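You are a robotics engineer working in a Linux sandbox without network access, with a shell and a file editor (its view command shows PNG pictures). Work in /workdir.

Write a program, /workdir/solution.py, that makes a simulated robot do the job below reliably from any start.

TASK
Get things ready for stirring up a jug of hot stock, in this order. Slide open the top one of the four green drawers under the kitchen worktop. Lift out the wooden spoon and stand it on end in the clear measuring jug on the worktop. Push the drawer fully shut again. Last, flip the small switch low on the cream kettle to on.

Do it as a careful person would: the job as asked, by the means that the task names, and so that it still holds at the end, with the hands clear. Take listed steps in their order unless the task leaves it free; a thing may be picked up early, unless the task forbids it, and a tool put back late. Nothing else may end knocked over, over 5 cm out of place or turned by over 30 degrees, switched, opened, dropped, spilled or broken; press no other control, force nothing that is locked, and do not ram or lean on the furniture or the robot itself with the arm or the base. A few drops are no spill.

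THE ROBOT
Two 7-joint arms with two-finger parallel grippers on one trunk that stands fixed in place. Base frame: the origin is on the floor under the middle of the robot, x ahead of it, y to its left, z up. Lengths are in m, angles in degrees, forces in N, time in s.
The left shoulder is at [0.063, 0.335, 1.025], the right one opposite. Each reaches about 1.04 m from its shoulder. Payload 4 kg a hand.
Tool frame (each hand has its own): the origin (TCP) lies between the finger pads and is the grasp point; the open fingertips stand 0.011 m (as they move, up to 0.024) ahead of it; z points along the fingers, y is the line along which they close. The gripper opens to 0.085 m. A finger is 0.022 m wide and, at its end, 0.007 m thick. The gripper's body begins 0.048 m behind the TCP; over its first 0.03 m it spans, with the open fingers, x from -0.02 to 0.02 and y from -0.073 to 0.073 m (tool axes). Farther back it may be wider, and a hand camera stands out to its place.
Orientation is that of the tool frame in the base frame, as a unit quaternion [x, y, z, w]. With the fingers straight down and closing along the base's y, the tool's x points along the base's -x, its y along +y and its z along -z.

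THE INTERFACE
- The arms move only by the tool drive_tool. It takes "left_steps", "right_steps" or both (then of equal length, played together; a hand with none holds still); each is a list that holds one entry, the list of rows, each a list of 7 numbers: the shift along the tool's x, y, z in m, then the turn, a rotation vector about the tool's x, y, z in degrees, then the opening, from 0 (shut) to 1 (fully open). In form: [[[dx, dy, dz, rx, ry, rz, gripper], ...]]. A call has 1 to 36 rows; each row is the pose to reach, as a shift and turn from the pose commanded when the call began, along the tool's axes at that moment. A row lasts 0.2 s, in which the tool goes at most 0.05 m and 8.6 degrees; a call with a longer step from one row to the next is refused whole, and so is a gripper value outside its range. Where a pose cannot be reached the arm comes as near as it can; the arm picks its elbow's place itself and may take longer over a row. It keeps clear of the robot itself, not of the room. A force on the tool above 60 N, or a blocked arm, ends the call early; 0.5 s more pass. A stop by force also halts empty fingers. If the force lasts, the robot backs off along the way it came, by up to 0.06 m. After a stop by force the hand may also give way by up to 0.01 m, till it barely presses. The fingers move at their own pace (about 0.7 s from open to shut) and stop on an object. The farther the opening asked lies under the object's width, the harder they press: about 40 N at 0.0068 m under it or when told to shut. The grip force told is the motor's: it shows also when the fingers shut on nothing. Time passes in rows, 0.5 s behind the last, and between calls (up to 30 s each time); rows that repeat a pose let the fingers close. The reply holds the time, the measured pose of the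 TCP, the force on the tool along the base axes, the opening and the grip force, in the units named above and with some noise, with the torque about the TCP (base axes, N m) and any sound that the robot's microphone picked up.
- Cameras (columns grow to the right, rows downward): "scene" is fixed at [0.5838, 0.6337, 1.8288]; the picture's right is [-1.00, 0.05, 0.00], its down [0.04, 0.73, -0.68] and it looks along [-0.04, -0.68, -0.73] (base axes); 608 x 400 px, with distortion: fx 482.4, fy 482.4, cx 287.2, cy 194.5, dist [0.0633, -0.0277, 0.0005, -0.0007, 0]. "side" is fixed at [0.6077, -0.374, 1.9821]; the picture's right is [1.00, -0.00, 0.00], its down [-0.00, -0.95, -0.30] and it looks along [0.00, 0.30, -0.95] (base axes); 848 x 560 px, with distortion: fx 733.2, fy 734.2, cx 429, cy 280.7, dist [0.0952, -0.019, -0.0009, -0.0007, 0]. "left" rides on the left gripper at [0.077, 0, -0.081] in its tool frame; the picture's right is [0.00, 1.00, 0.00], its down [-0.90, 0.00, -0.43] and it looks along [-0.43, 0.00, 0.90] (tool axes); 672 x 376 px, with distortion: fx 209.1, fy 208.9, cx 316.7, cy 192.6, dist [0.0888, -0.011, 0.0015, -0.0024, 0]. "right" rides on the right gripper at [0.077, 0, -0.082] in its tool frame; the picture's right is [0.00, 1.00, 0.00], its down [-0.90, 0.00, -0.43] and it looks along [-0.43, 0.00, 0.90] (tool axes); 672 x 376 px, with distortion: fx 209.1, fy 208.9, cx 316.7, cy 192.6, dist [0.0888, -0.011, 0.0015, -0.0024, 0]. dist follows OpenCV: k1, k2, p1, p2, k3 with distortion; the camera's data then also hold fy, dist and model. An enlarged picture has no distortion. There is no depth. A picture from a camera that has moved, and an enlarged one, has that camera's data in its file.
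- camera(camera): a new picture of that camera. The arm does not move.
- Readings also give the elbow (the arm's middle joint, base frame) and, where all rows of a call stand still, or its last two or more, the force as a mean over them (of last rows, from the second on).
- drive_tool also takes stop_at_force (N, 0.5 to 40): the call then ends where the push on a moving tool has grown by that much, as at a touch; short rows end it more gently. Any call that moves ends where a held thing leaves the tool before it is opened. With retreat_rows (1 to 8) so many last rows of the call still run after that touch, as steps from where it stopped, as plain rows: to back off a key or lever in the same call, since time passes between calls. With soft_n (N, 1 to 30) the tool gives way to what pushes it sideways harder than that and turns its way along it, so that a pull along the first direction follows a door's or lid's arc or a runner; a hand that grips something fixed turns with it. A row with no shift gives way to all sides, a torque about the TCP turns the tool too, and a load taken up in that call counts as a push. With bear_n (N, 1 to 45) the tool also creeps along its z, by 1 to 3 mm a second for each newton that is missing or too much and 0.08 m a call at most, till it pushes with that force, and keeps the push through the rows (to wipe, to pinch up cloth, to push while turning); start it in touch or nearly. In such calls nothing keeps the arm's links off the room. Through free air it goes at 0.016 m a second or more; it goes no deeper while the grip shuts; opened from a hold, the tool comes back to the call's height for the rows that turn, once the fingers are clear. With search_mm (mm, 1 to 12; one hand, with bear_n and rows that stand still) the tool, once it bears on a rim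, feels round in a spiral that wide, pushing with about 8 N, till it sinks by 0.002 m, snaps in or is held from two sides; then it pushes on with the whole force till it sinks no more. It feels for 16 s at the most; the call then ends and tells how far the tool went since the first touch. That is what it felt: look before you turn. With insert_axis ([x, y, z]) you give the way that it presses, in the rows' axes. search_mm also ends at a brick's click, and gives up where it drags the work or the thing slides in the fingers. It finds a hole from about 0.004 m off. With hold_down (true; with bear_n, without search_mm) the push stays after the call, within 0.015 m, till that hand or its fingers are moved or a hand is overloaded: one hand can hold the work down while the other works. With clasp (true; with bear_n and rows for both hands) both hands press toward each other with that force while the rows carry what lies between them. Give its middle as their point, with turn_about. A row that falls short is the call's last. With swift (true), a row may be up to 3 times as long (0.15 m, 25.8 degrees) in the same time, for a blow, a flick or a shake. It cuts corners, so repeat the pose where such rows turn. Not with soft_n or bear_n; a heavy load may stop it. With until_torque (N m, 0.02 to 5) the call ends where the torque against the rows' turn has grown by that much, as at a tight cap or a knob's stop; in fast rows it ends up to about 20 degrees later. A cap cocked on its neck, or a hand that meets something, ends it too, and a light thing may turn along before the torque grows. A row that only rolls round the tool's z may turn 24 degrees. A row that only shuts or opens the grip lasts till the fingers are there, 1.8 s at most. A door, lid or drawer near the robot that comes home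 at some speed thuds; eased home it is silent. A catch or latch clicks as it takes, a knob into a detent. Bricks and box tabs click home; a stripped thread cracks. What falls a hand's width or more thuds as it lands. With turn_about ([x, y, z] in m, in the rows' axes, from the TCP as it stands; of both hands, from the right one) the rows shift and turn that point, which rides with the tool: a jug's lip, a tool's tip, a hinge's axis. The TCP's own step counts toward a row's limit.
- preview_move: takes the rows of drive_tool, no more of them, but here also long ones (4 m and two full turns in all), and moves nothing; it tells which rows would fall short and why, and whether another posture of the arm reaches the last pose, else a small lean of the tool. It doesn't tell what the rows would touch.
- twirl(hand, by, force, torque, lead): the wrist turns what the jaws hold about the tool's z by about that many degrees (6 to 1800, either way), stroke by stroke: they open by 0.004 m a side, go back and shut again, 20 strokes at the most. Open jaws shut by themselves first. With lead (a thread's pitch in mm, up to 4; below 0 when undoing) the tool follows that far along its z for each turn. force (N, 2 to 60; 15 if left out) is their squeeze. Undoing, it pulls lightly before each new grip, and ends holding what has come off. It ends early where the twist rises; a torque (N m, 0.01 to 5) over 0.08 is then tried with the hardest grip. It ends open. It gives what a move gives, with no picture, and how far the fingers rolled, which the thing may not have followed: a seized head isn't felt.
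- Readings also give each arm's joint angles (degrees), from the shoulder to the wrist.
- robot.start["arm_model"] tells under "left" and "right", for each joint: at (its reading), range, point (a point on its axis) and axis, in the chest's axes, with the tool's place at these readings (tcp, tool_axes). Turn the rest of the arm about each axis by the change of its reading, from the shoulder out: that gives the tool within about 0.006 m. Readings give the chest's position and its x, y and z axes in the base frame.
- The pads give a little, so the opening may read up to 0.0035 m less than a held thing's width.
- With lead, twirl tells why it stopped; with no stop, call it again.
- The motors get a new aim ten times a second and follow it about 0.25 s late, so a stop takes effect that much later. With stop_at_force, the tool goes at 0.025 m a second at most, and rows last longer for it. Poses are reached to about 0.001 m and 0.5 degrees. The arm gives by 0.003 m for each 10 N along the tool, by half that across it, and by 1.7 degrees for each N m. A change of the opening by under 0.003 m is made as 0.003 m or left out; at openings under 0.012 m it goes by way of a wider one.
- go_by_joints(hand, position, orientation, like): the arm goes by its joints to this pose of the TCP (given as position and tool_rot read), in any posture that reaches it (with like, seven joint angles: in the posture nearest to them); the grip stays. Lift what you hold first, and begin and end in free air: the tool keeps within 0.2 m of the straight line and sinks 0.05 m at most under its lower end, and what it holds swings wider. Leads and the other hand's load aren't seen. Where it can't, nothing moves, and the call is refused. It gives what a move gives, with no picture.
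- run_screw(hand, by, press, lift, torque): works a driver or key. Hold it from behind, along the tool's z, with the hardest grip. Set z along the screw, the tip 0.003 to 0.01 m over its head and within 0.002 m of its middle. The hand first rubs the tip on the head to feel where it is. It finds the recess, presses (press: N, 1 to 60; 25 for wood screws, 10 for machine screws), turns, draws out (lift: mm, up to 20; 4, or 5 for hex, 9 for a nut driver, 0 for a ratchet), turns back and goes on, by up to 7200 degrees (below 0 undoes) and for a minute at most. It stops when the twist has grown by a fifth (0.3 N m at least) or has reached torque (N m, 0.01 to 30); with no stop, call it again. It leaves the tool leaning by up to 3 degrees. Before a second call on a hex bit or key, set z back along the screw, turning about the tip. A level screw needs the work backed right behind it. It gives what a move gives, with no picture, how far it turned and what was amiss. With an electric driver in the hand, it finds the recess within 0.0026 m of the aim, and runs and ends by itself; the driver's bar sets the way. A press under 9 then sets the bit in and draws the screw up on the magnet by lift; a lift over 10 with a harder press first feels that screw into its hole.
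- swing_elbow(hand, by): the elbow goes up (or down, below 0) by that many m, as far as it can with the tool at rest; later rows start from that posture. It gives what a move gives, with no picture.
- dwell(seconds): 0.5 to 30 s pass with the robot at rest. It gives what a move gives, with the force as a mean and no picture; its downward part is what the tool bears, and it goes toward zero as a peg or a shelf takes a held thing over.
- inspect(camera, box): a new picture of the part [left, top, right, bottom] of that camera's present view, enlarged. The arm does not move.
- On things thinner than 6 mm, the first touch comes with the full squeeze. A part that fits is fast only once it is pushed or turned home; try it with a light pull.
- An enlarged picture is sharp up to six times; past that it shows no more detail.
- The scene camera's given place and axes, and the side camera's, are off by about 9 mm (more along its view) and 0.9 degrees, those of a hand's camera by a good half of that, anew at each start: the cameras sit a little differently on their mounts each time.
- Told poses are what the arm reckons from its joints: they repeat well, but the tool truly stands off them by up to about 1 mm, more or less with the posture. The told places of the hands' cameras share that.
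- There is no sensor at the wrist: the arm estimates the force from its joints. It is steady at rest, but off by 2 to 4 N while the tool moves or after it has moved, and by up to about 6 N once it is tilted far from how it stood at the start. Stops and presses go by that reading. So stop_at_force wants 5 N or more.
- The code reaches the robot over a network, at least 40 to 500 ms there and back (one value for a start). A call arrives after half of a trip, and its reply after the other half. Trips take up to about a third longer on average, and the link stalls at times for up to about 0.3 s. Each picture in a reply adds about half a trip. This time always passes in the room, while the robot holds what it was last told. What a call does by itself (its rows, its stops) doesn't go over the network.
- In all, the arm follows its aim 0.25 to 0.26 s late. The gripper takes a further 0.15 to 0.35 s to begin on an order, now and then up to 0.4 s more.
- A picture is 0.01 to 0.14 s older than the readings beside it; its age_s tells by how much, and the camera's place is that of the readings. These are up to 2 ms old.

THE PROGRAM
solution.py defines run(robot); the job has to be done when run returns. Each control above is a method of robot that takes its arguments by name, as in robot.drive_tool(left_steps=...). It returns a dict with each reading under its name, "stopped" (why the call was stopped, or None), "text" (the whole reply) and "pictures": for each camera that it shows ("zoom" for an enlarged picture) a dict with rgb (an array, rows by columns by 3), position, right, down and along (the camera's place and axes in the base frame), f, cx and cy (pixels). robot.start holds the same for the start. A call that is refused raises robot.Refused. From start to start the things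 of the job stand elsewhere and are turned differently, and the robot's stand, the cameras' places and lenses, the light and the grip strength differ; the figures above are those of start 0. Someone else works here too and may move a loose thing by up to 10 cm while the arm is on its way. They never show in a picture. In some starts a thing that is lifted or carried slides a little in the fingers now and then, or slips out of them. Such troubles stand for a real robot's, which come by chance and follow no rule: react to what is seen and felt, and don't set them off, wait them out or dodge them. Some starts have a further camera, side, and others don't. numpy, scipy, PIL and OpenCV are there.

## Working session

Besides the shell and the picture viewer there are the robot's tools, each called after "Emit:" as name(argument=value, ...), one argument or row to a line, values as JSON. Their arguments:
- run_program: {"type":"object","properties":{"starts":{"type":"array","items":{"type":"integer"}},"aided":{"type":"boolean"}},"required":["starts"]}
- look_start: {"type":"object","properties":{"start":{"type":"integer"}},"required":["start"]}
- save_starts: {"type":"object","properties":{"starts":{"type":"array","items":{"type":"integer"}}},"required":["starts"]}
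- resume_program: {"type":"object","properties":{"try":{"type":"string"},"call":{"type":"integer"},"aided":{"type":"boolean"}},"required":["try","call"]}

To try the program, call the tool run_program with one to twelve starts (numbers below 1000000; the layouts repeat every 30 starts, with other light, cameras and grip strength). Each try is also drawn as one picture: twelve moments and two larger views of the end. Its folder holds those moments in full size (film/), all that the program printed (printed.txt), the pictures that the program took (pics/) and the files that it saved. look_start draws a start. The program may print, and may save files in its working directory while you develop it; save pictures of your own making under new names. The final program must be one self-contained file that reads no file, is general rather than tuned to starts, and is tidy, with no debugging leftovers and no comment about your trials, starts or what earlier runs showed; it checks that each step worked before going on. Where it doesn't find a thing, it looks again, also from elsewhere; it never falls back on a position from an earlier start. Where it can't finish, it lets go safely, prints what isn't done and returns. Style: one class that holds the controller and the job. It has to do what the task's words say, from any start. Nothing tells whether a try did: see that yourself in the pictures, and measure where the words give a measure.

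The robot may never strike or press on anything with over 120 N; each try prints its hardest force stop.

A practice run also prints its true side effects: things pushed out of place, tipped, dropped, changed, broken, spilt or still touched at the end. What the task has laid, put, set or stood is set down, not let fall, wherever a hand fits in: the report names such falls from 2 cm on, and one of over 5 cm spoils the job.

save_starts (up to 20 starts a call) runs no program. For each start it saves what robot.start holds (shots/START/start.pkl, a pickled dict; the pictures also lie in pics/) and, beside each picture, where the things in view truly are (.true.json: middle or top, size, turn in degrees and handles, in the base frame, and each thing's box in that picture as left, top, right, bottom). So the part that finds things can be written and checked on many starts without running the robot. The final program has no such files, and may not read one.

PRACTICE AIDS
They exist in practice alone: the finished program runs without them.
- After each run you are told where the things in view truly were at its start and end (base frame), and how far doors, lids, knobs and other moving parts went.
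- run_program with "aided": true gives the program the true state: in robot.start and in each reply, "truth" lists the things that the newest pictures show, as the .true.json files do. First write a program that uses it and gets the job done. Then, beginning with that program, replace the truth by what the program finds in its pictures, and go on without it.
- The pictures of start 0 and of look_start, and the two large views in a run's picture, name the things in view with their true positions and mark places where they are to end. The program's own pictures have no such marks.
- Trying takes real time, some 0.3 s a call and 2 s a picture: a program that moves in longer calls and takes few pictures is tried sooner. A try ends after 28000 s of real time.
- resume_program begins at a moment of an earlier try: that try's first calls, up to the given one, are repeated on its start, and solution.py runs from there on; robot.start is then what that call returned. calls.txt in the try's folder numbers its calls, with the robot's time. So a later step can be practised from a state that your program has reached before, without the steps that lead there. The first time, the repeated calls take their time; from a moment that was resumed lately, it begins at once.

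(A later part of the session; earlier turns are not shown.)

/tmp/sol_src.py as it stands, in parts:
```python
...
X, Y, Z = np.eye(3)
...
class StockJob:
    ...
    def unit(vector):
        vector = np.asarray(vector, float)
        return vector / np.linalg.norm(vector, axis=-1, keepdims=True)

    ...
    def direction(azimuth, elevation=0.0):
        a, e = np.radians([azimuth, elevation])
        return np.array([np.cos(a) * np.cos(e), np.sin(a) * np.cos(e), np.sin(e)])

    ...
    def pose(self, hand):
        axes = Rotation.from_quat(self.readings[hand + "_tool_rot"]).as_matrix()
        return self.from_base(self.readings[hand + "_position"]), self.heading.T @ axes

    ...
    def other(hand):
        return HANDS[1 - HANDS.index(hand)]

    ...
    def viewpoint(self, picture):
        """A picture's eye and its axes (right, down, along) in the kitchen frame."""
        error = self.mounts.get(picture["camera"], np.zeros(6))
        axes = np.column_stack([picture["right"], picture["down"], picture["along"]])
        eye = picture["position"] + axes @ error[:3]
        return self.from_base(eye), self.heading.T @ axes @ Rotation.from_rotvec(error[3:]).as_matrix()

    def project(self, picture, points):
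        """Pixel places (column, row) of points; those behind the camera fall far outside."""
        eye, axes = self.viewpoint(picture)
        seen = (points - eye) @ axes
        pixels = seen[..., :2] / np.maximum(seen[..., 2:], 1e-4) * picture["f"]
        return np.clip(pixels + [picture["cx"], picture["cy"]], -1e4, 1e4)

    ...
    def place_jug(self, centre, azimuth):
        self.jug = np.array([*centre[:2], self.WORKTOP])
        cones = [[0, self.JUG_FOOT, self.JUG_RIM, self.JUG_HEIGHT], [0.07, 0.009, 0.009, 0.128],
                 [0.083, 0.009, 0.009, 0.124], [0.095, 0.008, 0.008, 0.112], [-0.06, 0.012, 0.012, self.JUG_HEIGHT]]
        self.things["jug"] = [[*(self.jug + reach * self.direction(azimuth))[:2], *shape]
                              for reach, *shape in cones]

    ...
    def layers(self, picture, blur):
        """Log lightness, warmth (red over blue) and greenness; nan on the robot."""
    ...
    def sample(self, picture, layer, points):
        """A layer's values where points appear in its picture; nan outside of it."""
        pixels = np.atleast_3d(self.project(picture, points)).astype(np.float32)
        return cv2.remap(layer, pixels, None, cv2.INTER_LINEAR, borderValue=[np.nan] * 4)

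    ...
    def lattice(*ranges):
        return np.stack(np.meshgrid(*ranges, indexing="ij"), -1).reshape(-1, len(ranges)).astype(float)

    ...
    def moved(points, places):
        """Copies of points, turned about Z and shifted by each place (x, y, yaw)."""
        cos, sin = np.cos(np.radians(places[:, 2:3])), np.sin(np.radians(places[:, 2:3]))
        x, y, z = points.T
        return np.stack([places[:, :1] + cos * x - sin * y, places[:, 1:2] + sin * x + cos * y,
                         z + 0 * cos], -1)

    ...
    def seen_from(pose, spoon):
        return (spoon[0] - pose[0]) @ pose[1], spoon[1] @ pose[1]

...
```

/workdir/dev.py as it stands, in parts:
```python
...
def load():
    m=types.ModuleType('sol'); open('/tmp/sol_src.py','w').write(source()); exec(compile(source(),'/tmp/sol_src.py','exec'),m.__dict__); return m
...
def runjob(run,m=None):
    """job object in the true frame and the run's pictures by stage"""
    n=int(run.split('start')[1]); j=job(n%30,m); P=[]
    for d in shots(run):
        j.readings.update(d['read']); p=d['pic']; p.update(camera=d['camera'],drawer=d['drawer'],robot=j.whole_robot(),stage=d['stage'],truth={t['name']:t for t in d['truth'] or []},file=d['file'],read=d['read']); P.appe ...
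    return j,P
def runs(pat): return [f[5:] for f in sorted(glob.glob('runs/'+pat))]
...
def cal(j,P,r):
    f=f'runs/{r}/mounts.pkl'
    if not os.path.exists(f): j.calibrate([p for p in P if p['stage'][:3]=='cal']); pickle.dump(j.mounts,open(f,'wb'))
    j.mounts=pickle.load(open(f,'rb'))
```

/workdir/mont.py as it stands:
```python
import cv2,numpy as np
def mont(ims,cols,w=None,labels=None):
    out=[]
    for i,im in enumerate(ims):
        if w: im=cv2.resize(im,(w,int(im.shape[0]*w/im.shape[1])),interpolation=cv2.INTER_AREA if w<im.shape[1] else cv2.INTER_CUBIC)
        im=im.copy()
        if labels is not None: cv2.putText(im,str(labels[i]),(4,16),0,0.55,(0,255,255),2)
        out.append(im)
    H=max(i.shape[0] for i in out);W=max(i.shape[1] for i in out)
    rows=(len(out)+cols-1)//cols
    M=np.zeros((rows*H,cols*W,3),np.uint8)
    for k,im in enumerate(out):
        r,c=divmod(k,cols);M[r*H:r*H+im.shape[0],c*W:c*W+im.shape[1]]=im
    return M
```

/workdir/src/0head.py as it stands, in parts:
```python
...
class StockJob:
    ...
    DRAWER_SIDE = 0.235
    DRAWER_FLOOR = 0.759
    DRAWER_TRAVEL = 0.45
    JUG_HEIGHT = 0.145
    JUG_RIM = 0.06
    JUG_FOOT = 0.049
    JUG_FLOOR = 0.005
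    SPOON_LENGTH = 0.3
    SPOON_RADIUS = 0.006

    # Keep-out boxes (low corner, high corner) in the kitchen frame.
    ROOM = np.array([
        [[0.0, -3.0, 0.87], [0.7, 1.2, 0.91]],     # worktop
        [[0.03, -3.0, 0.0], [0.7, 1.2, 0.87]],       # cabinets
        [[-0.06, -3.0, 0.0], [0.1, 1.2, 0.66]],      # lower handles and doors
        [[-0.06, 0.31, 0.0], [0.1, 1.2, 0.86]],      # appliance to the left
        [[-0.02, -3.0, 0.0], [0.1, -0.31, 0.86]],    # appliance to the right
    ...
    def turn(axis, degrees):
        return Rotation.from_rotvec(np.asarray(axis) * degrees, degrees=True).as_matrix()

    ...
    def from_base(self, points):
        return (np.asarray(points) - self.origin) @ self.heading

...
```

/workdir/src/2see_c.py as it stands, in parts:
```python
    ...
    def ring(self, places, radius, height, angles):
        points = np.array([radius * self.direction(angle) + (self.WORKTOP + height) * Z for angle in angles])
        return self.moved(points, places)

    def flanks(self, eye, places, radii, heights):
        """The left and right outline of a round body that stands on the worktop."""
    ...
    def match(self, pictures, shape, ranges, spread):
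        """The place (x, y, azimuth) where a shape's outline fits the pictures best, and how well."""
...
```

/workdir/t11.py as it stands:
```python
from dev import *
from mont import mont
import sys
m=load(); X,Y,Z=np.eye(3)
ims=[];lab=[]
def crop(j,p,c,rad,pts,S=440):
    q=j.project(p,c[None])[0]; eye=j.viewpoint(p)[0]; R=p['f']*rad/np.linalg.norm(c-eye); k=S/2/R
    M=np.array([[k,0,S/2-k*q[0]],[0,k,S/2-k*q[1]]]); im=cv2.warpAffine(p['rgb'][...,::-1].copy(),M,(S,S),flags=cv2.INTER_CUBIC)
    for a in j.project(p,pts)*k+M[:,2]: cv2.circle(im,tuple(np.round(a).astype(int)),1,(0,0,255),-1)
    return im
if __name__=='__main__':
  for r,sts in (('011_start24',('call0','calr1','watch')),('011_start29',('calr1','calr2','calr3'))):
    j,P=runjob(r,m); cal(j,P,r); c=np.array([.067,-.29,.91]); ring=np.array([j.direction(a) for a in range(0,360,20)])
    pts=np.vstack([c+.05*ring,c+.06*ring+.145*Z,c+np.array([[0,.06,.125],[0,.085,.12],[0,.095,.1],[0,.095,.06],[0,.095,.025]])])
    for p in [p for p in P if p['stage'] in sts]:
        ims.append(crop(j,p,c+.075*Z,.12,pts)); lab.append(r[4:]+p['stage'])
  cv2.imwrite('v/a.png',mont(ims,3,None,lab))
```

View /workdir/v/a.png

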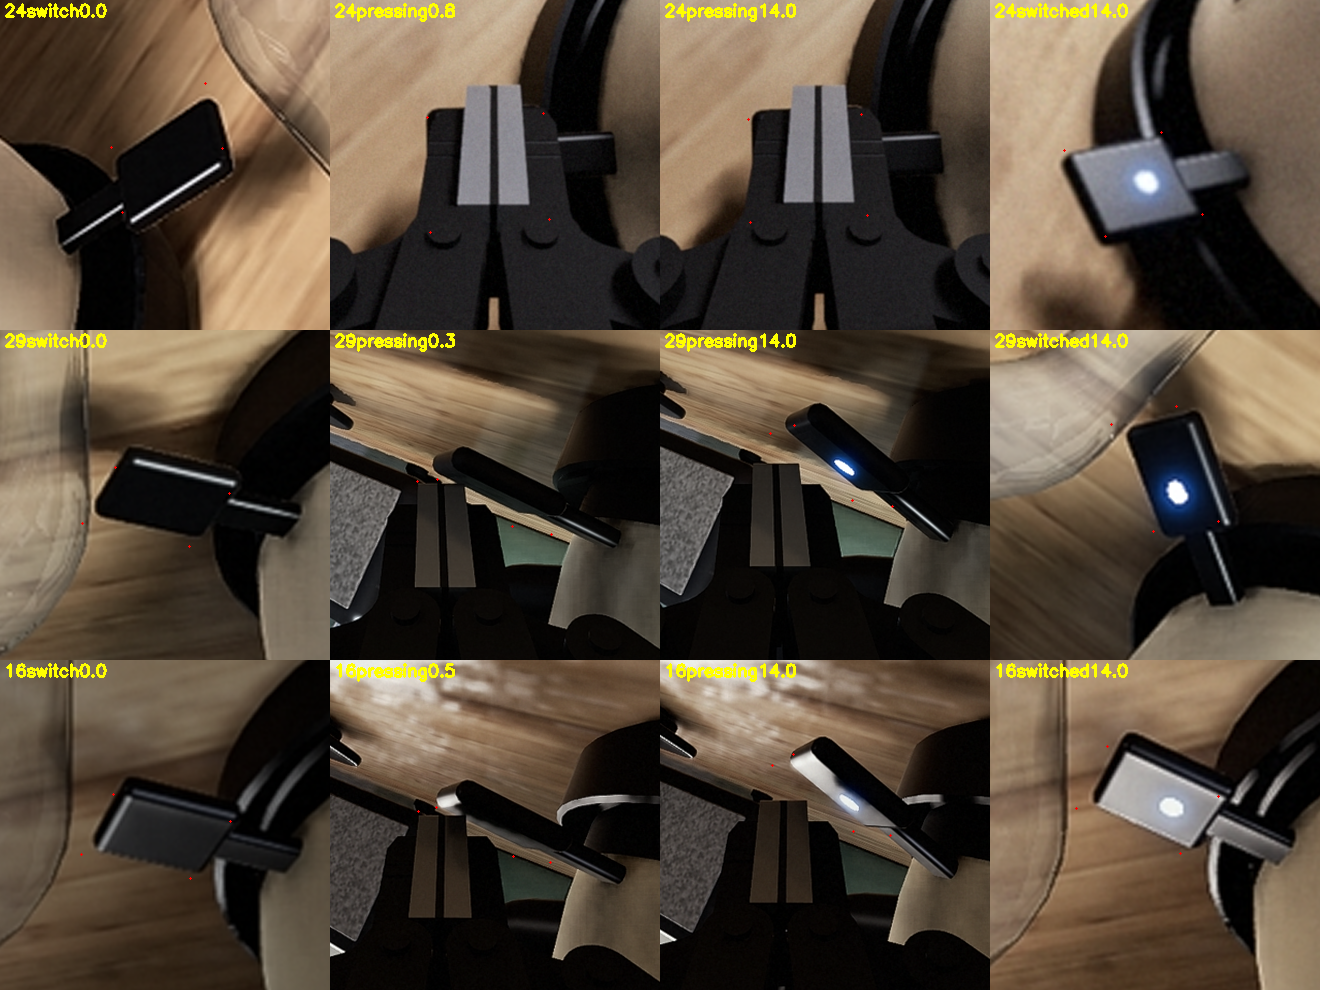

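```bash
cd /workdir
cat >> src/2see_c.py <<'EOF'

    def kettle_body(self, eye, places):
        facing = np.column_stack([places[:, :2], np.degrees(np.arctan2(*(eye[:2] - places[:, :2]).T[::-1]))])
        heights = np.linspace(0.04, 0.18, 11)
        return [self.ring(facing, 0.089, 0, range(-80, 81, 10)), self.ring(facing, 0.078, 0.03, range(-80, 81, 10)),
                self.ring(facing, 0.06, 0.212, range(0, 361, 20)),
                *self.flanks(eye, places, 0.0825 - 0.11 * heights, heights)]

    def kettle_fittings(self, eye, places):
        """The handle, the level window and the switch's paddle, which points along the azimuth."""
        handle = np.array([0.123 * self.direction(59) + z * Z for z in np.linspace(1.0, 1.07, 7)])
        handle = self.moved(handle, places)
        aside = 0.01 * self.unit(np.cross(Z, handle - eye))
        window = [[(0.083 - 0.1 * h) * self.direction(angle) + (self.WORKTOP + h) * Z
                   for h in np.linspace(0.05, 0.14, 8)] for angle in (-49.5, -30.5)]
        paddle = [np.linspace([0.1, side, 0.948], [0.125, side, 0.948], 4) for side in (0.0115, -0.0115)]
        return [handle + aside, handle - aside, *(self.moved(np.array(curve), places) for curve in window + paddle)]
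EOF
cat > t19.py <<'EOF'
from dev import *
m=load(); np.set_printoptions(precision=3,suppress=True,linewidth=150)
for r in runs('011_*'):
    j,P=runjob(r,m); cal(j,P,r); C=[p for p in P if p['stage'][:3]=='cal']; t=time.time()
    pl,v=j.match(C,j.kettle_body,(np.arange(.08,.5,.008),np.arange(-.75,.15,.008),[0]),2.5); t=time.time()-t
    _,v2=j.match(C,j.kettle_body,(np.arange(.08,.5,.008),np.arange(-.08,.15,.008),[0]),2.5)
    _,v3=j.match(C,j.kettle_body,(np.arange(.08,.5,.008),np.arange(-.75,-.18,.008),[0]),2.5)
    ph,vh=j.match(C,j.kettle_fittings,([pl[0]],[pl[1]],np.arange(-180,180,3)),1.5)
    _,vh2=j.match(C,j.kettle_fittings,([pl[0]],[pl[1]],np.arange(-115,215,3)),1.5)
    print(r,pl,np.array([v,v2,v3]),ph[2],np.array([vh,vh2]),round(t,1))
    for p in P:
        if p['stage'][:3] in('swi',) or p['stage'] in('call0','calr0'):
            q,v=j.match([p],j.kettle_body,(np.arange(.14,.36,.004),np.arange(-.24,-.01,.004),[0]),2.5)
            ph,vh=j.match([p],j.kettle_fittings,([q[0]],[q[1]],np.arange(-180,180,2)),2); print(p['stage'],((q[:2]-[.252,-.128])*1000).round().astype(int),round(float(v),2),ph[2],round(float(vh),2),end='; ')
    print()
EOF
python t19.py 2>/dev/null
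cat > t20.py <<'EOF'
from t11 import *
def top(j,p,s=.002):
    G=j.lattice(np.arange(.35,-.42,-s),np.arange(.28,-.28,-s),[.765]); n=len(np.arange(.28,-.28,-s))
    px=j.project(p,G.reshape(-1,n,3)).astype(np.float32); im=cv2.remap(p['rgb'][...,::-1].copy(),px,None,cv2.INTER_LINEAR)
    return (255*(im/255)**.6).astype(np.uint8)
if __name__=='__main__':
  for r in ('011_start29','011_start5','011_start24','011_start16','010_start9','010_start20','010_start3'):
    j,P=runjob(r,m)
    if r<'011': j.mounts={}
    else: cal(j,P,r)
    for st in ('inside','low','pregrasp'):
        for p in [p for p in P if p['stage']==st][:1]: ims.append(top(j,p,.0027)); lab.append(r[9:]+st)
  cv2.imwrite('v/a.png',mont(ims,7,None,lab))
EOF
python t20.py
```

```text
011_start16 [ 0.251 -0.128  0.   ] [0.735 0.161 0.17 ] -130.875 [0.765 0.296] 0.7
call0 [ 1 -1] 0.77 -130.75 0.82; calr0 [0 1] 0.79 -130.625 0.73; switch [ 2 -1] 0.54 -131.0 0.69; switched [2 0] 0.52 -131.375 0.63; 
011_start17 [ 0.251 -0.128  0.   ] [0.69  0.165 0.192] -130.3125 [0.751 0.345] 1.7
call0 [1 0] 0.73 -130.25 0.77; calr0 [-1  1] 0.63 -130.625 0.69; switch [ 1 -1] 0.32 -129.75 0.63; switched [1 1] 0.41 -130.875 0.59; 
011_start24 [ 0.25  -0.127  0.   ] [0.675 0.202 0.166] -129.75 [0.72  0.333] 0.7
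call0 [-2  1] 0.66 -129.875 0.75; calr0 [-1  1] 0.67 -130.0 0.63; switch [-2 -1] 0.42 -130.375 0.75; switched [-1  0] 0.5 -127.875 0.74; 
011_start29 [ 0.25  -0.129  0.   ] [0.725 0.171 0.157] -130.3125 [0.679 0.283] 0.9
call0 [-1 -2] 0.82 -130.625 0.51; calr0 [-2 -2] 0.69 -130.875 0.77; switch [ 1 -1] 0.53 -131.125 0.68; switched [ 2 -1] 0.45 -131.0 0.42; 
011_start5 [ 0.25  -0.127  0.   ] [0.7   0.172 0.178] -130.5 [0.665 0.297] 0.7
call0 [0 0] 0.72 -132.0 0.55; calr0 [-1  1] 0.71 -130.75 0.82; 
```

View /workdir/v/a.png

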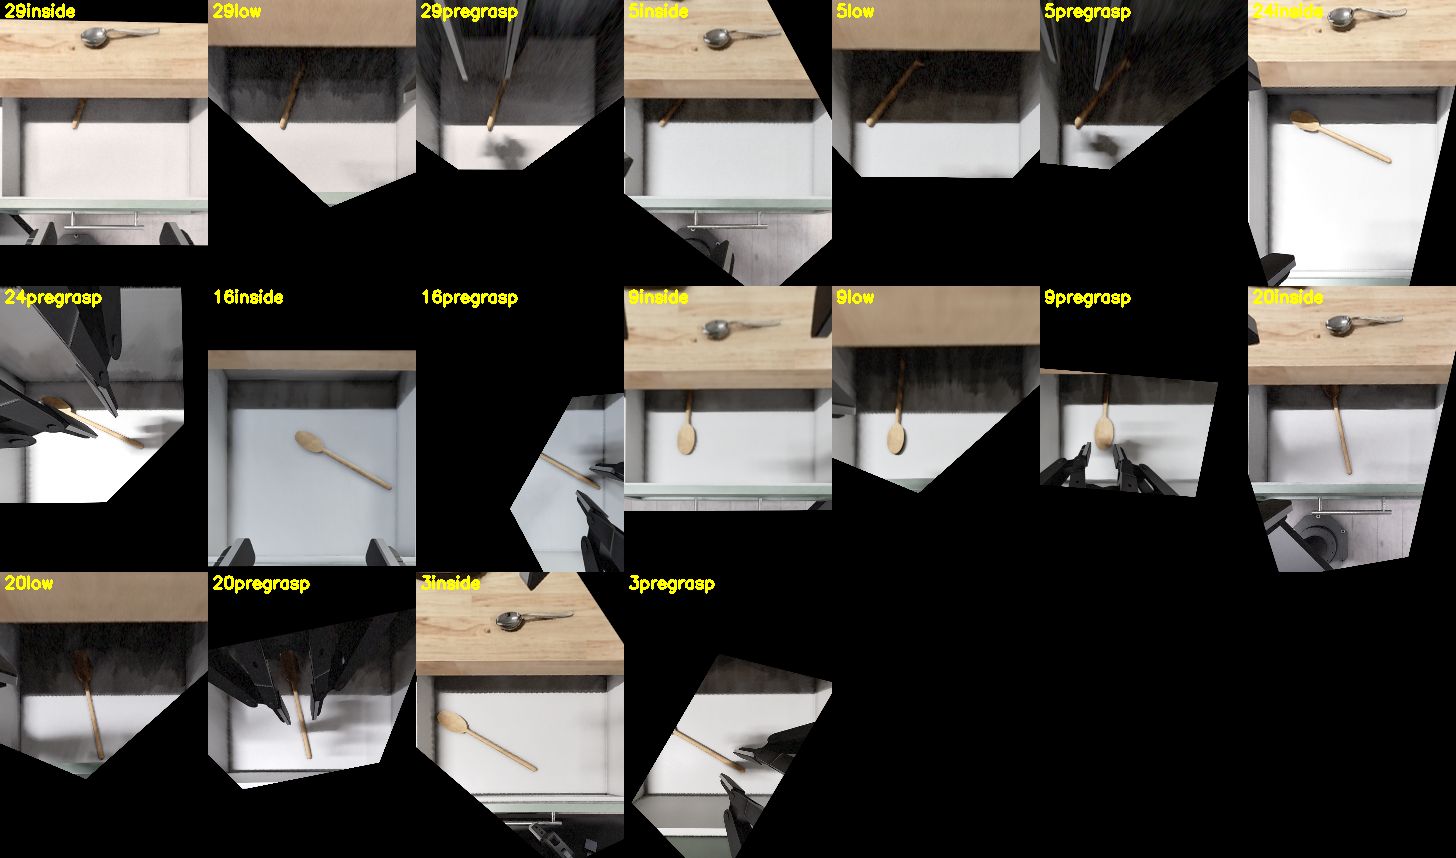

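```bash
cd /workdir && cat > src/2see_d.py <<'EOF'

    # ----------------------------------------------------- the lying spoon

    def spoon_half_width(self, places):
        """Half the spoon's width at places that count from the handle's end."""
        bowl = 0.024 * np.sqrt(np.maximum(1 - ((places - 0.261) / 0.039) ** 2, 0))
        return np.where((places >= 0) & (places < 0.25), np.maximum(bowl, 0.0065), bowl)

    def drawer_map(self, pictures):
        """The cells of the drawer's floor, how wooden each looks, and how sure that is."""
        across = np.arange(-self.DRAWER_SIDE, self.DRAWER_SIDE, self.CELL)
        cells = self.lattice(np.arange(0, 0.5, self.CELL) + self.DRAWER_INSIDE - self.drawer, across,
                             [self.DRAWER_FLOOR + 0.007]).reshape(-1, len(across), 3)
        wood, weight, sure = 0, 1e-6, 0
        for picture in pictures:
            eye = self.viewpoint(picture)[0]
            light, warmth = (self.sample(picture, layer, cells) for layer in self.layers(picture, 1.0)[:2])
            side, front, top = (cells + (eye - cells) * (height - cells[..., 2:]) / (eye[2] - cells[..., 2:])
                                for height in (0.83, 0.868, min(self.WORKTOP, eye[2])))
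            seen = (np.isfinite(warmth) & (np.abs(side[..., 1]) < self.DRAWER_SIDE)
                    & (front[..., 0] > 0.05 - self.drawer) & (np.maximum(front, top)[..., 0] < -0.006))
            if seen.any():
                warmth = np.where(seen, warmth, np.median(warmth[seen]))
                floor = cv2.medianBlur(np.uint8(np.clip(warmth * 200 + 60, 0, 255)), 45) / 200 - 0.3
                lit = np.where(seen, np.clip((light - 2.6) / 1.6, 0.15, 1), 0)
                share = lit * self.unit(eye - cells)[..., 2] ** 4
                wood = wood + share * np.clip((warmth - floor - 0.03) / (0.08 + 0.3 * lit), 0, 1)
                weight, sure = weight + share, np.maximum(sure, lit)
        return cells, wood / weight + 0 * cells[..., 0], sure + 0 * cells[..., 0]

    def lying_spoon(self, pictures, near=None):
        """The spoon in the drawer (handle's end, direction), its wooden area and the share that fits."""
        cells, wood, sure = self.drawer_map(pictures)
        inside, around = np.float32((wood - 0.4) * sure), np.float32(wood * sure)
        offsets = self.lattice(*[np.arange(-82, 83) * self.CELL] * 2).reshape(165, 165, 2)
        allowed = True if near is None else np.linalg.norm(cells - near[0] - 0.15 * near[1], axis=2) < 0.02

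        def best_at(azimuth):
            along, across = np.moveaxis(offsets @ self.turn(Z, azimuth)[:2, :2], -1, 0)
            body = np.float32(np.abs(across) < self.spoon_half_width(along + 0.15))
            rim = cv2.dilate(body, np.ones((9, 9))) - body
            scores = (cv2.filter2D(inside, -1, body, borderType=cv2.BORDER_CONSTANT)
                      - 0.6 * cv2.filter2D(around, -1, rim, borderType=cv2.BORDER_CONSTANT))
            cell = np.unravel_index(np.where(allowed, scores, -np.inf).argmax(), scores.shape)
            seen = cv2.filter2D(np.float32(sure), -1, body, borderType=cv2.BORDER_CONSTANT)[cell]
            return scores[cell], azimuth, cells[cell], 0.6 * seen

        first = 0 if near is None else np.degrees(np.arctan2(near[1][1], near[1][0]))
        found = max((best_at(first + turn) for turn in (range(0, 360, 3) if near is None else range(-6, 7, 3))),
                    key=lambda fit: fit[0])
        score, azimuth, middle, seen = max((best_at(found[1] + turn) for turn in np.arange(-2, 2.1, 0.5)),
                                           key=lambda fit: fit[0])
        along = self.direction(azimuth)
        return (middle - 0.15 * along, along), score * self.CELL ** 2 * 1e4, score / (seen + 1)
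EOF
sed -i 's/^    SPOON_RADIUS = 0.006/    SPOON_RADIUS = 0.006\n    CELL = 0.002/' src/0head.py
cat > t21.py <<'EOF'
from t11 import *
np.set_printoptions(precision=2,suppress=True,linewidth=150)
def tsp(j,p):
    t=p['truth']['wooden spoon']; c=j.from_base(t['centre']); a=j.unit((c-j.from_base(t['handles'][0]))*[1,1,0]); return c-.15*a,a
def serr(j,s,T): 
    d=s[0]-T[0]; return '%5.0f %4.0f %5.1f'%(d@T[1]*1000,np.cross(T[1],d)[2]*1000,np.degrees(np.arctan2(np.cross(T[1],s[1])[2],T[1]@s[1])))
if __name__=='__main__':
 for r in runs('011_*')+runs('010_*'):
    j,P=runjob(r,m)
    if r>'011': cal(j,P,r)
    G=[]
    for p in P:
        if p['stage']=='inside': G=[p]
        elif p['stage']=='low': G.append(p)
        elif p['stage']=='pregrasp':
            j.drawer=p['drawer']; T=tsp(j,p); t=time.time(); s,a,f=j.lying_spoon(G); t=time.time()-t; s1,a1,f1=j.lying_spoon(G[:1]); s2,a2,f2=j.lying_spoon([p],s)
            print(r[9:].ljust(2),len(G),serr(j,s,T),'%5.1f %.2f |'%(a,f),serr(j,s1,T),'%5.1f %.2f |'%(a1,f1),serr(j,s2,T),'%5.1f %.2f'%(a2,f2))
            c,w,u=j.drawer_map(G); ims.append(np.uint8(np.dstack([u*120,w*255*(u>0),w*255*(u>0)]))[::-1,::-1]); lab.append(r[9:])
            c,w,u=j.drawer_map([p]); ims.append(np.uint8(np.dstack([u*120,w*255*(u>0),w*255*(u>0)]))[::-1,::-1]); lab.append('')
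 print(t); cv2.imwrite('v/a.png',mont(ims,8,170,lab))
EOF
python t21.py
```

```text
16 1    -0    3  -0.9  27.9 0.80 |    -0    3  -0.9  27.9 0.80 |     0    0  -0.4  11.5 0.81
17 1    -8    0   0.0  17.4 0.75 |    -8    0   0.0  17.4 0.75 |   -16    1  -0.5  15.7 0.67
24 1    -2    1   0.3  21.7 0.69 |    -2    1   0.3  21.7 0.69 |     2   -0  -0.2  11.2 0.70
29 2    -2   -4   0.8   4.3 0.52 |     0   -4  -1.2   2.4 0.56 |    -6   -5  -5.2   0.6 0.58
29 2    -8   -1  -0.2  12.1 0.63 |   -12   -2   0.8  10.2 0.61 |     1   -2   0.8  10.9 0.85
29 2    -2   -0  -0.6  26.3 0.75 |    -4    2  -0.6  27.4 0.78 |    -6    2  -0.6  20.9 0.60
5  2   301   -3 178.2   5.1 0.45 |     2   -2  -0.3   1.6 0.54 |   297    7 -178.8   3.9 0.65
5  2   302    3 179.7   4.8 0.40 |   300  -29 173.2   2.7 0.34 |   293   37 -173.3   3.8 0.67
5  2   303   -6 178.2   4.1 0.43 |   304    6 -179.3   2.6 0.34 |   295   29 -174.8   3.7 0.66
5  2   302   -4 178.2   4.9 0.42 |   302   30 -174.8   2.2 0.31 |   297   13 -177.8   4.0 0.65
5  2   304    1 179.7   5.7 0.47 |   303   15 -177.8   2.6 0.36 |   294   26 -174.8   4.2 0.65
5  2   301  -11 176.7   4.4 0.47 |   300  -23 174.2   3.1 0.39 |   293   24 -176.3   4.1 0.57
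5  2   302    3 179.7   5.4 0.43 |   299  -22 174.2   2.5 0.32 |   299   -3 179.7   3.5 0.61
0  1     0   -0   0.2  27.5 0.78 |     0   -0   0.2  27.5 0.78 |   -11   -2   0.7  12.4 0.76
20 2     1    0   1.0  14.1 0.76 |   -15    1   0.5  12.6 0.70 |     6    0   1.5  13.9 0.79
20 2     2   -4   0.7  26.3 0.72 |     2   -2   0.7  29.8 0.82 |     2   -2   0.7  25.2 0.72
20 2     4   -7   1.4  27.6 0.79 |     4   -7   1.4  27.1 0.78 |     4   -2   0.9  26.3 0.75
20 2     5   -6   1.2  25.0 0.75 |     5   -6   1.2  27.6 0.82 |     3   -2   1.2  26.6 0.76
3  1    -0   -3   0.5  27.4 0.78 |    -0   -3   0.5  27.4 0.78 |    -4   -0   0.5  13.6 0.83
9  2   -20  330 -85.3  21.3 0.80 |    10    1   0.7  18.2 0.78 |   -25  345 -79.8   0.0 0.00
9  2    77 -285  -1.4  21.7 0.80 |    -8   -6  -0.4  26.1 0.75 |    59 -295   1.6   0.0 0.00
2.654816150665283
```

View /workdir/v/a.png

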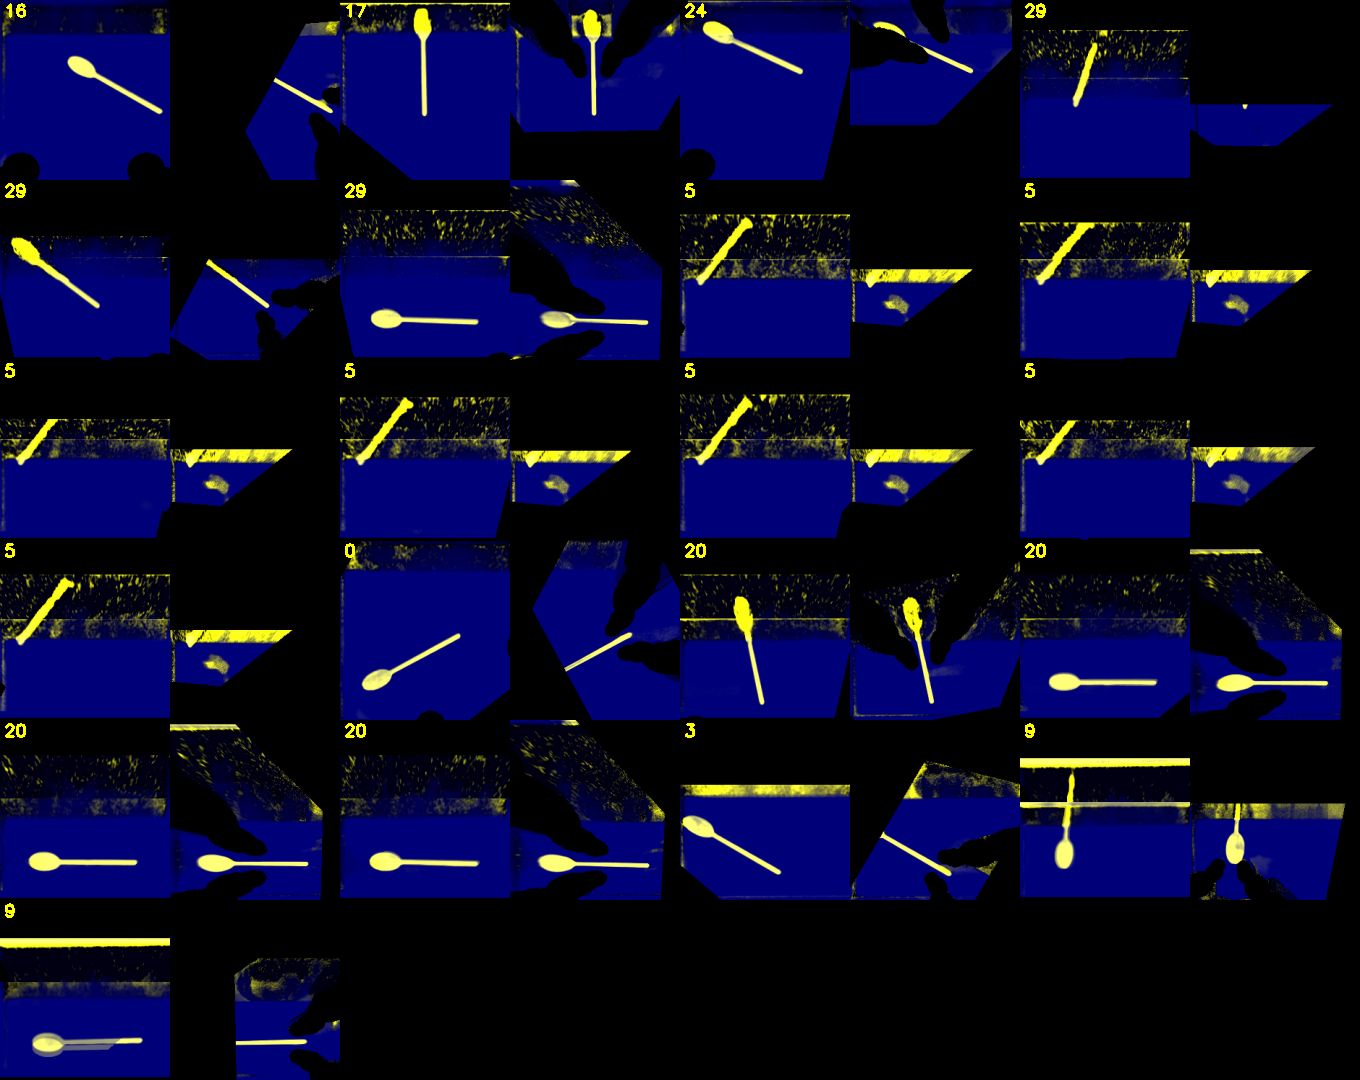

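```bash
cd /workdir && python - <<'EOF'
s=open('src/2see_d.py').read()
old=s[s.index("    def drawer_map"):s.index("    def lying_spoon")]
new='''    def in_sight(self, eye, cells):
        """Which cells of the drawer's floor neither its walls nor the worktop hide."""
        side, front, top = (cells + (eye - cells) * (min(height, eye[2]) - cells[..., 2:]) / (eye[2] - cells[..., 2:])
                            for height in (0.83, 0.868, self.WORKTOP))
        clear = np.maximum(front, top)[..., 0] < -0.025 * np.linalg.norm(eye - top, axis=-1)
        return ((clear | (eye[2] < 0.868)) & (np.abs(side[..., 1]) < self.DRAWER_SIDE)
                & (front[..., 0] > 0.05 - self.drawer))

    def drawer_map(self, pictures):
        """The cells of the drawer's floor, how wooden each looks, and how sure that is."""
        across = np.arange(-self.DRAWER_SIDE, self.DRAWER_SIDE, self.CELL)
        cells = self.lattice(np.arange(0, 0.5, self.CELL) + self.DRAWER_INSIDE - self.drawer, across,
                             [self.DRAWER_FLOOR + 0.007]).reshape(-1, len(across), 3)
        wide, near = (cv2.getStructuringElement(cv2.MORPH_ELLIPSE, (size, size)) for size in (35, 11))
        wood, weight = np.zeros((2, *cells.shape[:2]))
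        for picture in pictures:
            eye = self.viewpoint(picture)[0]
            warmth = self.sample(picture, self.layers(picture, 1.0)[1], cells)
            seen = np.isfinite(warmth) & self.in_sight(eye, cells)
            smooth = cv2.medianBlur(np.where(seen, warmth, 9), 5)
            floor = cv2.dilate(np.where(seen, cv2.erode(smooth, wide), -9), wide)
            rise = np.where(seen, warmth - floor - 0.06, 0)
            share = seen * self.unit(eye - cells)[..., 2] ** 4
            wood += share * np.clip(2.5 * rise / np.maximum(cv2.dilate(rise, near), 0.2) - 0.6, 0, 1)
            weight += share
        return cells, wood / (weight + 1e-9), (weight > 0) * np.exp(-np.maximum(cells[..., 0], 0) / 0.09)

'''
open('src/2see_d.py','w').write(s.replace(old,new))
EOF
python t21.py
```

```text
16 1    -0    3  -0.9  28.2 0.80 |    -0    3  -0.9  28.2 0.80 |     5   -1   0.1  11.4 0.80
17 1    -2   -0   0.0  20.1 0.74 |    -2   -0   0.0  20.1 0.74 |    -8    1   0.5  18.3 0.65
24 1    -2    1   0.3  23.8 0.76 |    -2    1   0.3  23.8 0.76 |    -1   -0   0.3  11.6 0.74
29 2     3   -5   0.8   4.3 0.65 |     1   -5   0.8   3.0 0.73 |    -5   -5   2.3   4.0 0.65
29 2    -8   -1  -0.2  12.8 0.63 |    -6   -1   0.3  11.4 0.74 |     4   -1   0.3  10.1 0.75
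29 2    -2   -0  -0.6  27.4 0.78 |    -4    2  -0.6  28.3 0.81 |    -6    2  -0.6  22.7 0.65
5  2     4   -2   1.2   3.5 0.48 |     3   -0  -0.3   2.5 0.62 |    -4   -3   1.7   2.7 0.30
5  2     2   -2   0.7   3.1 0.45 |     3   -1  -1.3   2.4 0.59 |    -4   -3   1.7   2.9 0.33
5  2     2   -2   0.7   3.6 0.60 |     3    1  -1.8   2.5 0.61 |    -4   -3   1.7   2.9 0.32
5  2     2   -2   0.7   3.6 0.50 |     3    1  -1.8   2.5 0.62 |    -4   -3   1.7   2.6 0.29
5  2     4   -3   1.7   3.2 0.44 |     3    1  -1.8   2.4 0.58 |    -4   -3   1.7   2.6 0.29
5  2     2   -2   0.7   3.4 0.57 |     1   -1  -1.8   2.4 0.56 |    -2   -4   2.2   2.8 0.32
5  2     4   -0   0.7   3.3 0.46 |     3    1  -1.8   2.6 0.63 |    -2   -2   1.7   2.8 0.32
0  1     0   -0   0.2  29.5 0.84 |     0   -0   0.2  29.5 0.84 |   -11   -2   0.7  13.1 0.79
20 2    -5    1   0.5  14.9 0.65 |    -7    1   0.5  12.9 0.68 |    -1    1   1.0  13.4 0.60
20 2     2   -4   0.7  24.5 0.67 |     2   -1   0.2  28.1 0.80 |     2   -2   0.7  25.2 0.69
20 2     4   -6   0.9  29.0 0.83 |     4   -6   0.9  29.3 0.83 |     4   -2   0.9  25.7 0.73
20 2     5   -6   1.2  26.8 0.77 |     5   -6   1.2  29.9 0.86 |     3   -2   1.2  25.7 0.74
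3  1    -0   -3   0.5  29.1 0.83 |    -0   -3   0.5  29.1 0.83 |    -4   -0   0.5  14.1 0.81
9  2     7    9  -0.8  18.2 0.70 |     8    6  -0.3  20.6 0.87 |    -6    1   1.2  18.3 0.79
9  2    -8   -6  -0.4  16.9 0.48 |    -8   -6  -0.4  28.8 0.82 |     4   -3   0.1  11.4 0.74
2.565066337585449
```

View /workdir/v/a.png

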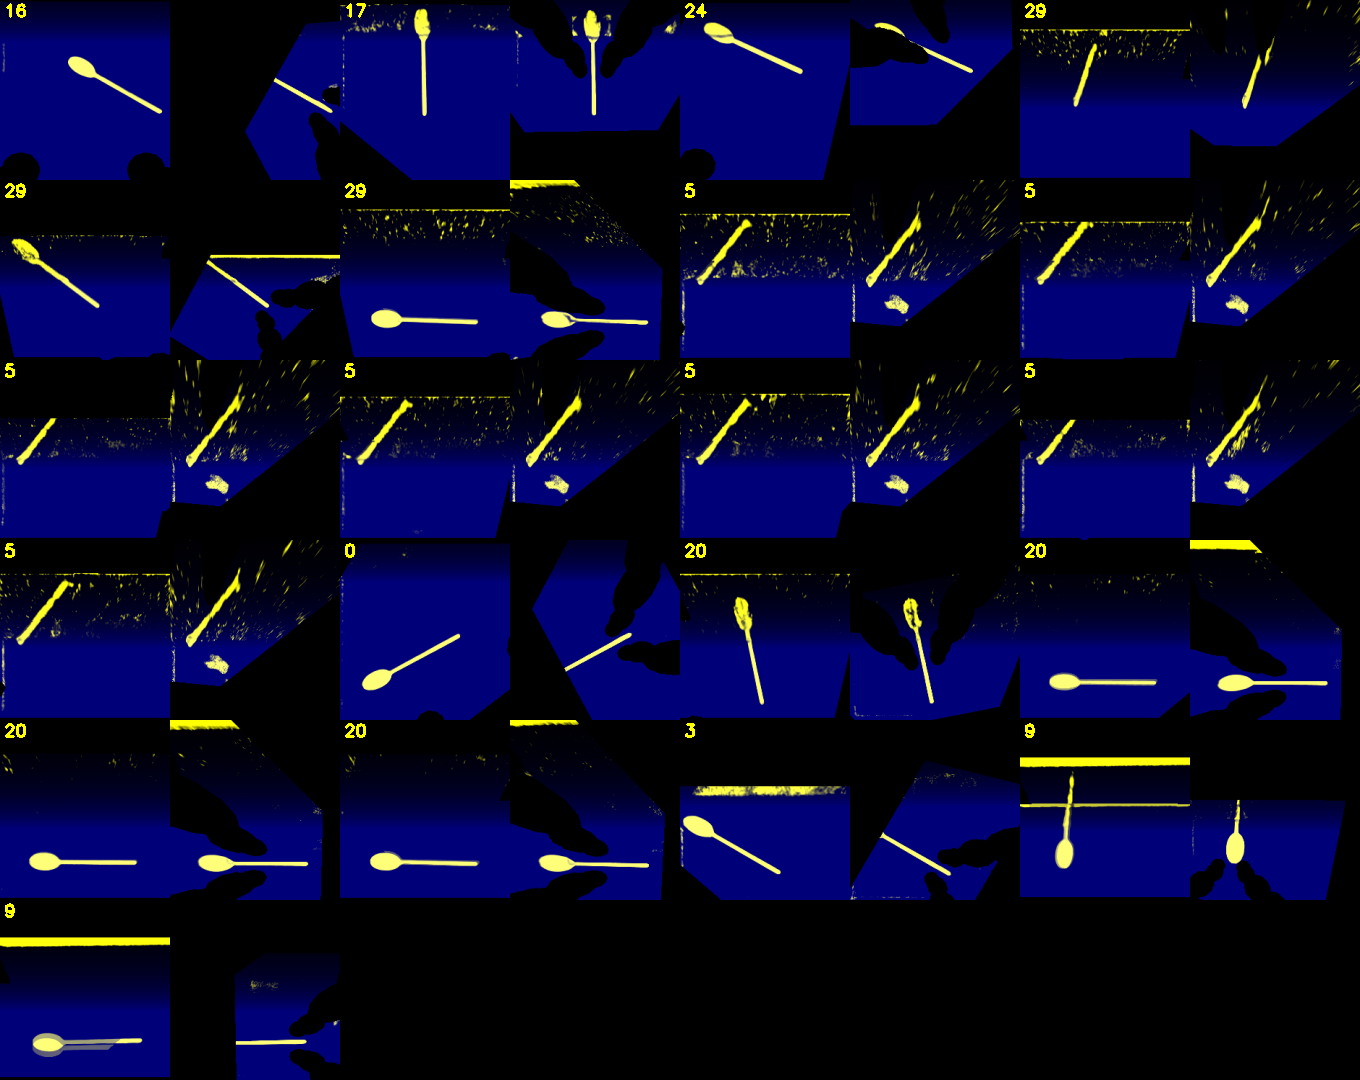

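```bash
cd /workdir && sed -i 's/< -0.025 \* np.linalg.norm(eye - top, axis=-1)/< -0.004 - 0.02 * np.linalg.norm(eye - top, axis=-1)/' src/2see_d.py && grep -h "in hand" runs/01[01]_*/log.txt | cut -c1-120 | awk 'NR%3==1' | head -12; cat >> src/2see_d.py <<'EOF'

    # ------------------------------------------------- the spoon in the air

    def spoon_outline(self, eye, ends, alongs, wide=None):
        """Both sides of spoons whose bowls spread along wide; without it, of their handles."""
        places = np.r_[np.linspace(0, 0.21, 22), [] if wide is None else 0.261 - 0.039 * np.cos(np.linspace(0.5, 3.1, 13))]
        middle = ends[:, None] + alongs[:, None] * places[:, None]
        aside = self.unit(np.cross(alongs[:, None], middle - eye))
        half = self.spoon_half_width(places)
        if wide is not None:
            half = np.where(places > 0.225, half * np.hypot(aside @ wide, 0.25), half)
        return [middle + side * aside * half[..., None] for side in (1, -1)]

    def held_spoon(self, hand, picture):
        """How the spoon sits in the hand (it may have swung and slid), and how well that fits."""
        (place, axes), (end, along) = self.pose(hand), self.held
        grip = end - along * (end @ along)

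        def spoons(changes):
            swings = Rotation.from_rotvec(changes[:, :1] * Y, degrees=True)
            alongs = swings.apply(along)
            return grip + alongs * (end @ along + changes[:, 1:2]) + changes[:, 2:] * np.cross(along, Y), alongs

        def shape(eye, changes):
            ends, alongs = spoons(changes)
            return self.spoon_outline(eye, place + ends @ axes.T, alongs @ axes.T, axes[:, 1])

        change, fit = self.match([picture], shape, (np.arange(-45, 46, 0.7), np.arange(-0.06, 0.061, 0.005),
                                                    np.arange(-0.009, 0.01, 0.003)), 1.2)
        return tuple(part[0] for part in spoons(change[None])), fit

    def standing_spoon(self, pictures):
        """A spoon that stands in the jug and leans on its rim, and how well it fits."""
        def spoons(places):
            rests = self.moved(np.array([[0.05, 0, self.JUG_HEIGHT]]), places[:, [1, 2, 0]] * Z)[:, 0]
            feet = self.moved(Z[None] * self.JUG_FLOOR, np.column_stack([places[:, 1:], places[:, 0]]))[:, 0]
            alongs = self.unit(feet - rests)
            return self.jug + feet - self.SPOON_LENGTH * alongs, alongs

        feet = np.arange(-0.04, 0.041, 0.004)
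        place, fit = self.match(pictures, lambda eye, places: self.spoon_outline(eye, *spoons(places)),
                                (np.arange(0, 360, 3), feet, feet), 1.2)
        return tuple(part[0] for part in spoons(place[None])), fit
EOF
cat > t22.py <<'EOF'
from t11 import *
np.set_printoptions(precision=1,suppress=True,linewidth=150); rng=np.random.default_rng(0)
def tsp(j,p):
    t=p['truth']['wooden spoon']; c=j.from_base(t['centre']); a=j.unit((c-j.from_base(t['handles'][0]))); return c-.15*a,a
for r in runs('011_*')+runs('010_*'):
    j,P=runjob(r,m); j.place_jug([.067,-.29],90)
    if r>'011': cal(j,P,r)
    for p in P:
        if p['stage'] in('watch','stood') and 'wooden spoon' in p['truth']:
            j.readings.update(p['read']); T=tsp(j,p); t=time.time()
            if p['stage']=='watch':
                h=j.other(p['camera']); e,a=j.seen_from(j.pose(h),T); sw=j.turn(Y,rng.uniform(-15,15)); j.held=sw@e+sw@a*rng.uniform(-.02,.02),sw@a
                (e2,a2),f=j.held_spoon(h,p); pl,ax=j.pose(h); S=pl+ax@e2,ax@a2; _,f0=j.standing_spoon([p])
                cur=j.spoon_outline(j.viewpoint(p)[0],S[0][None],S[1][None],ax[:,1])
            else: S,f=j.standing_spoon([p]); cur=j.spoon_outline(j.viewpoint(p)[0],S[0][None],S[1][None]); f0=0
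            print(r[9:],p['stage'],'end',(S[0]-T[0])*1000,'tip',(S[0]+.3*S[1]-T[0]-.3*T[1])*1000,'%.2f (%.2f)'%(f,f0),round(time.time()-t,1))
            ims.append(crop(j,p,T[0]+.17*T[1],.2,np.vstack([c[0] for c in cur]),330)); lab.append(r[9:]+p['stage'])
cv2.imwrite('v/a.png',mont(ims[:12],4,None,lab))
EOF
python t22.py 2>&1 | grep -v Warn
```

```text
>>    in hand [-0.08   0.     0.021] [ 1.   -0.   -0.02] believed [-0.08 -0.    0.02] [1. 0. 0.]
>>    in hand [-0.079 -0.001  0.022] [ 1.    0.03 -0.02] believed [-0.08 -0.    0.02] [1. 0. 0.]
>>    in hand [0.077 0.001 0.004] [-0.97 -0.    0.24] believed [ 0.079 -0.     0.002] [-0.97  0.    0.26]
>>    in hand [-0.079 -0.     0.003] [0.97 0.01 0.24] believed [-0.08   0.001  0.001] [ 0.97 -0.01  0.26]
>>    in hand [-0.08   0.001  0.021] [ 1.    0.   -0.02] believed [-0.08  -0.     0.019] [1. 0. 0.]
>>    in hand [-0.081 -0.     0.021] [ 1.   -0.   -0.02] believed [-0.08  -0.     0.019] [1. 0. 0.]
>>    in hand [-0.08  -0.     0.014] [ 1.   -0.    0.05] believed [-0.081 -0.001  0.018] [ 1. -0.  0.]
>>    in hand [0.08  0.002 0.017] [-1.   -0.02  0.02] believed [ 0.08  -0.     0.018] [-1. -0. -0.]
>>    in hand [ 0.081  0.001 -0.   ] [-0.97 -0.01  0.24] believed [ 0.079  0.001 -0.001] [-0.97 -0.01  0.26]
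>>    in hand [0.081 0.    0.002] [-0.97 -0.    0.23] believed [ 0.079 -0.    -0.001] [-0.97  0.01  0.25]
  doubled = np.nan_to_num((slopes ** 2).sum(0) / (power + 2 * np.nanmedian(power) + 1e-6))
16 watch end [-1.5  0.6 -2.8] tip [ 3.4 -1.2 -2.5] 0.44 (0.62) 0.6
16 stood end [  9.3 -24.5 -22.3] tip [ 0.8 37.9 -0. ] 0.75 (0.00) 0.3
17 watch end [-3.2  2.7 -5.2] tip [ 6.6 -5.5 -4.6] 0.44 (0.35) 0.5
17 stood end [ 48.1 -14.    0.9] tip [ 43.3 -16.8  -1.2] 0.57 (0.00) 0.3
24 watch end [-3.1  1.2 -5.7] tip [ 3.6 -1.2 -5.7] 0.62 (0.63) 0.5
24 stood end [  7.5 -37.3 -11.5] tip [ 3.4 41.1  1.8] 0.73 (0.00) 0.3
29 watch end [0.8 0.3 2. ] tip [5.1 1.8 2. ] 0.57 (0.41) 0.5
29 stood end [-3.7  3.  -0.7] tip [ 12.1 -10.5   2.1] 0.81 (0.00) 0.4
0 watch end [ -7.9   7.  -13.2] tip [  3.1  -2.2 -13.1] 0.55 (0.35) 0.5
0 stood end [-61.   26.6  10.5] tip [11.4  2.3  0.1] 0.55 (0.00) 0.3
20 watch end [ 5.  -4.2 -4.6] tip [ 12.5 -10.5  -4.4] 0.46 (0.28) 0.5
20 stood end [-72.7  33.9  -2. ] tip [40.  -2.5 -0.1] 0.43 (0.00) 0.3
9 watch end [-6.  10.4  9.3] tip [-6.2 10.9  9.3] 0.47 (0.36) 0.5
9 stood end [-21.3  20.5  22.6] tip [ 25.5 -17.7  -0.3] 0.71 (0.00) 0.3
```

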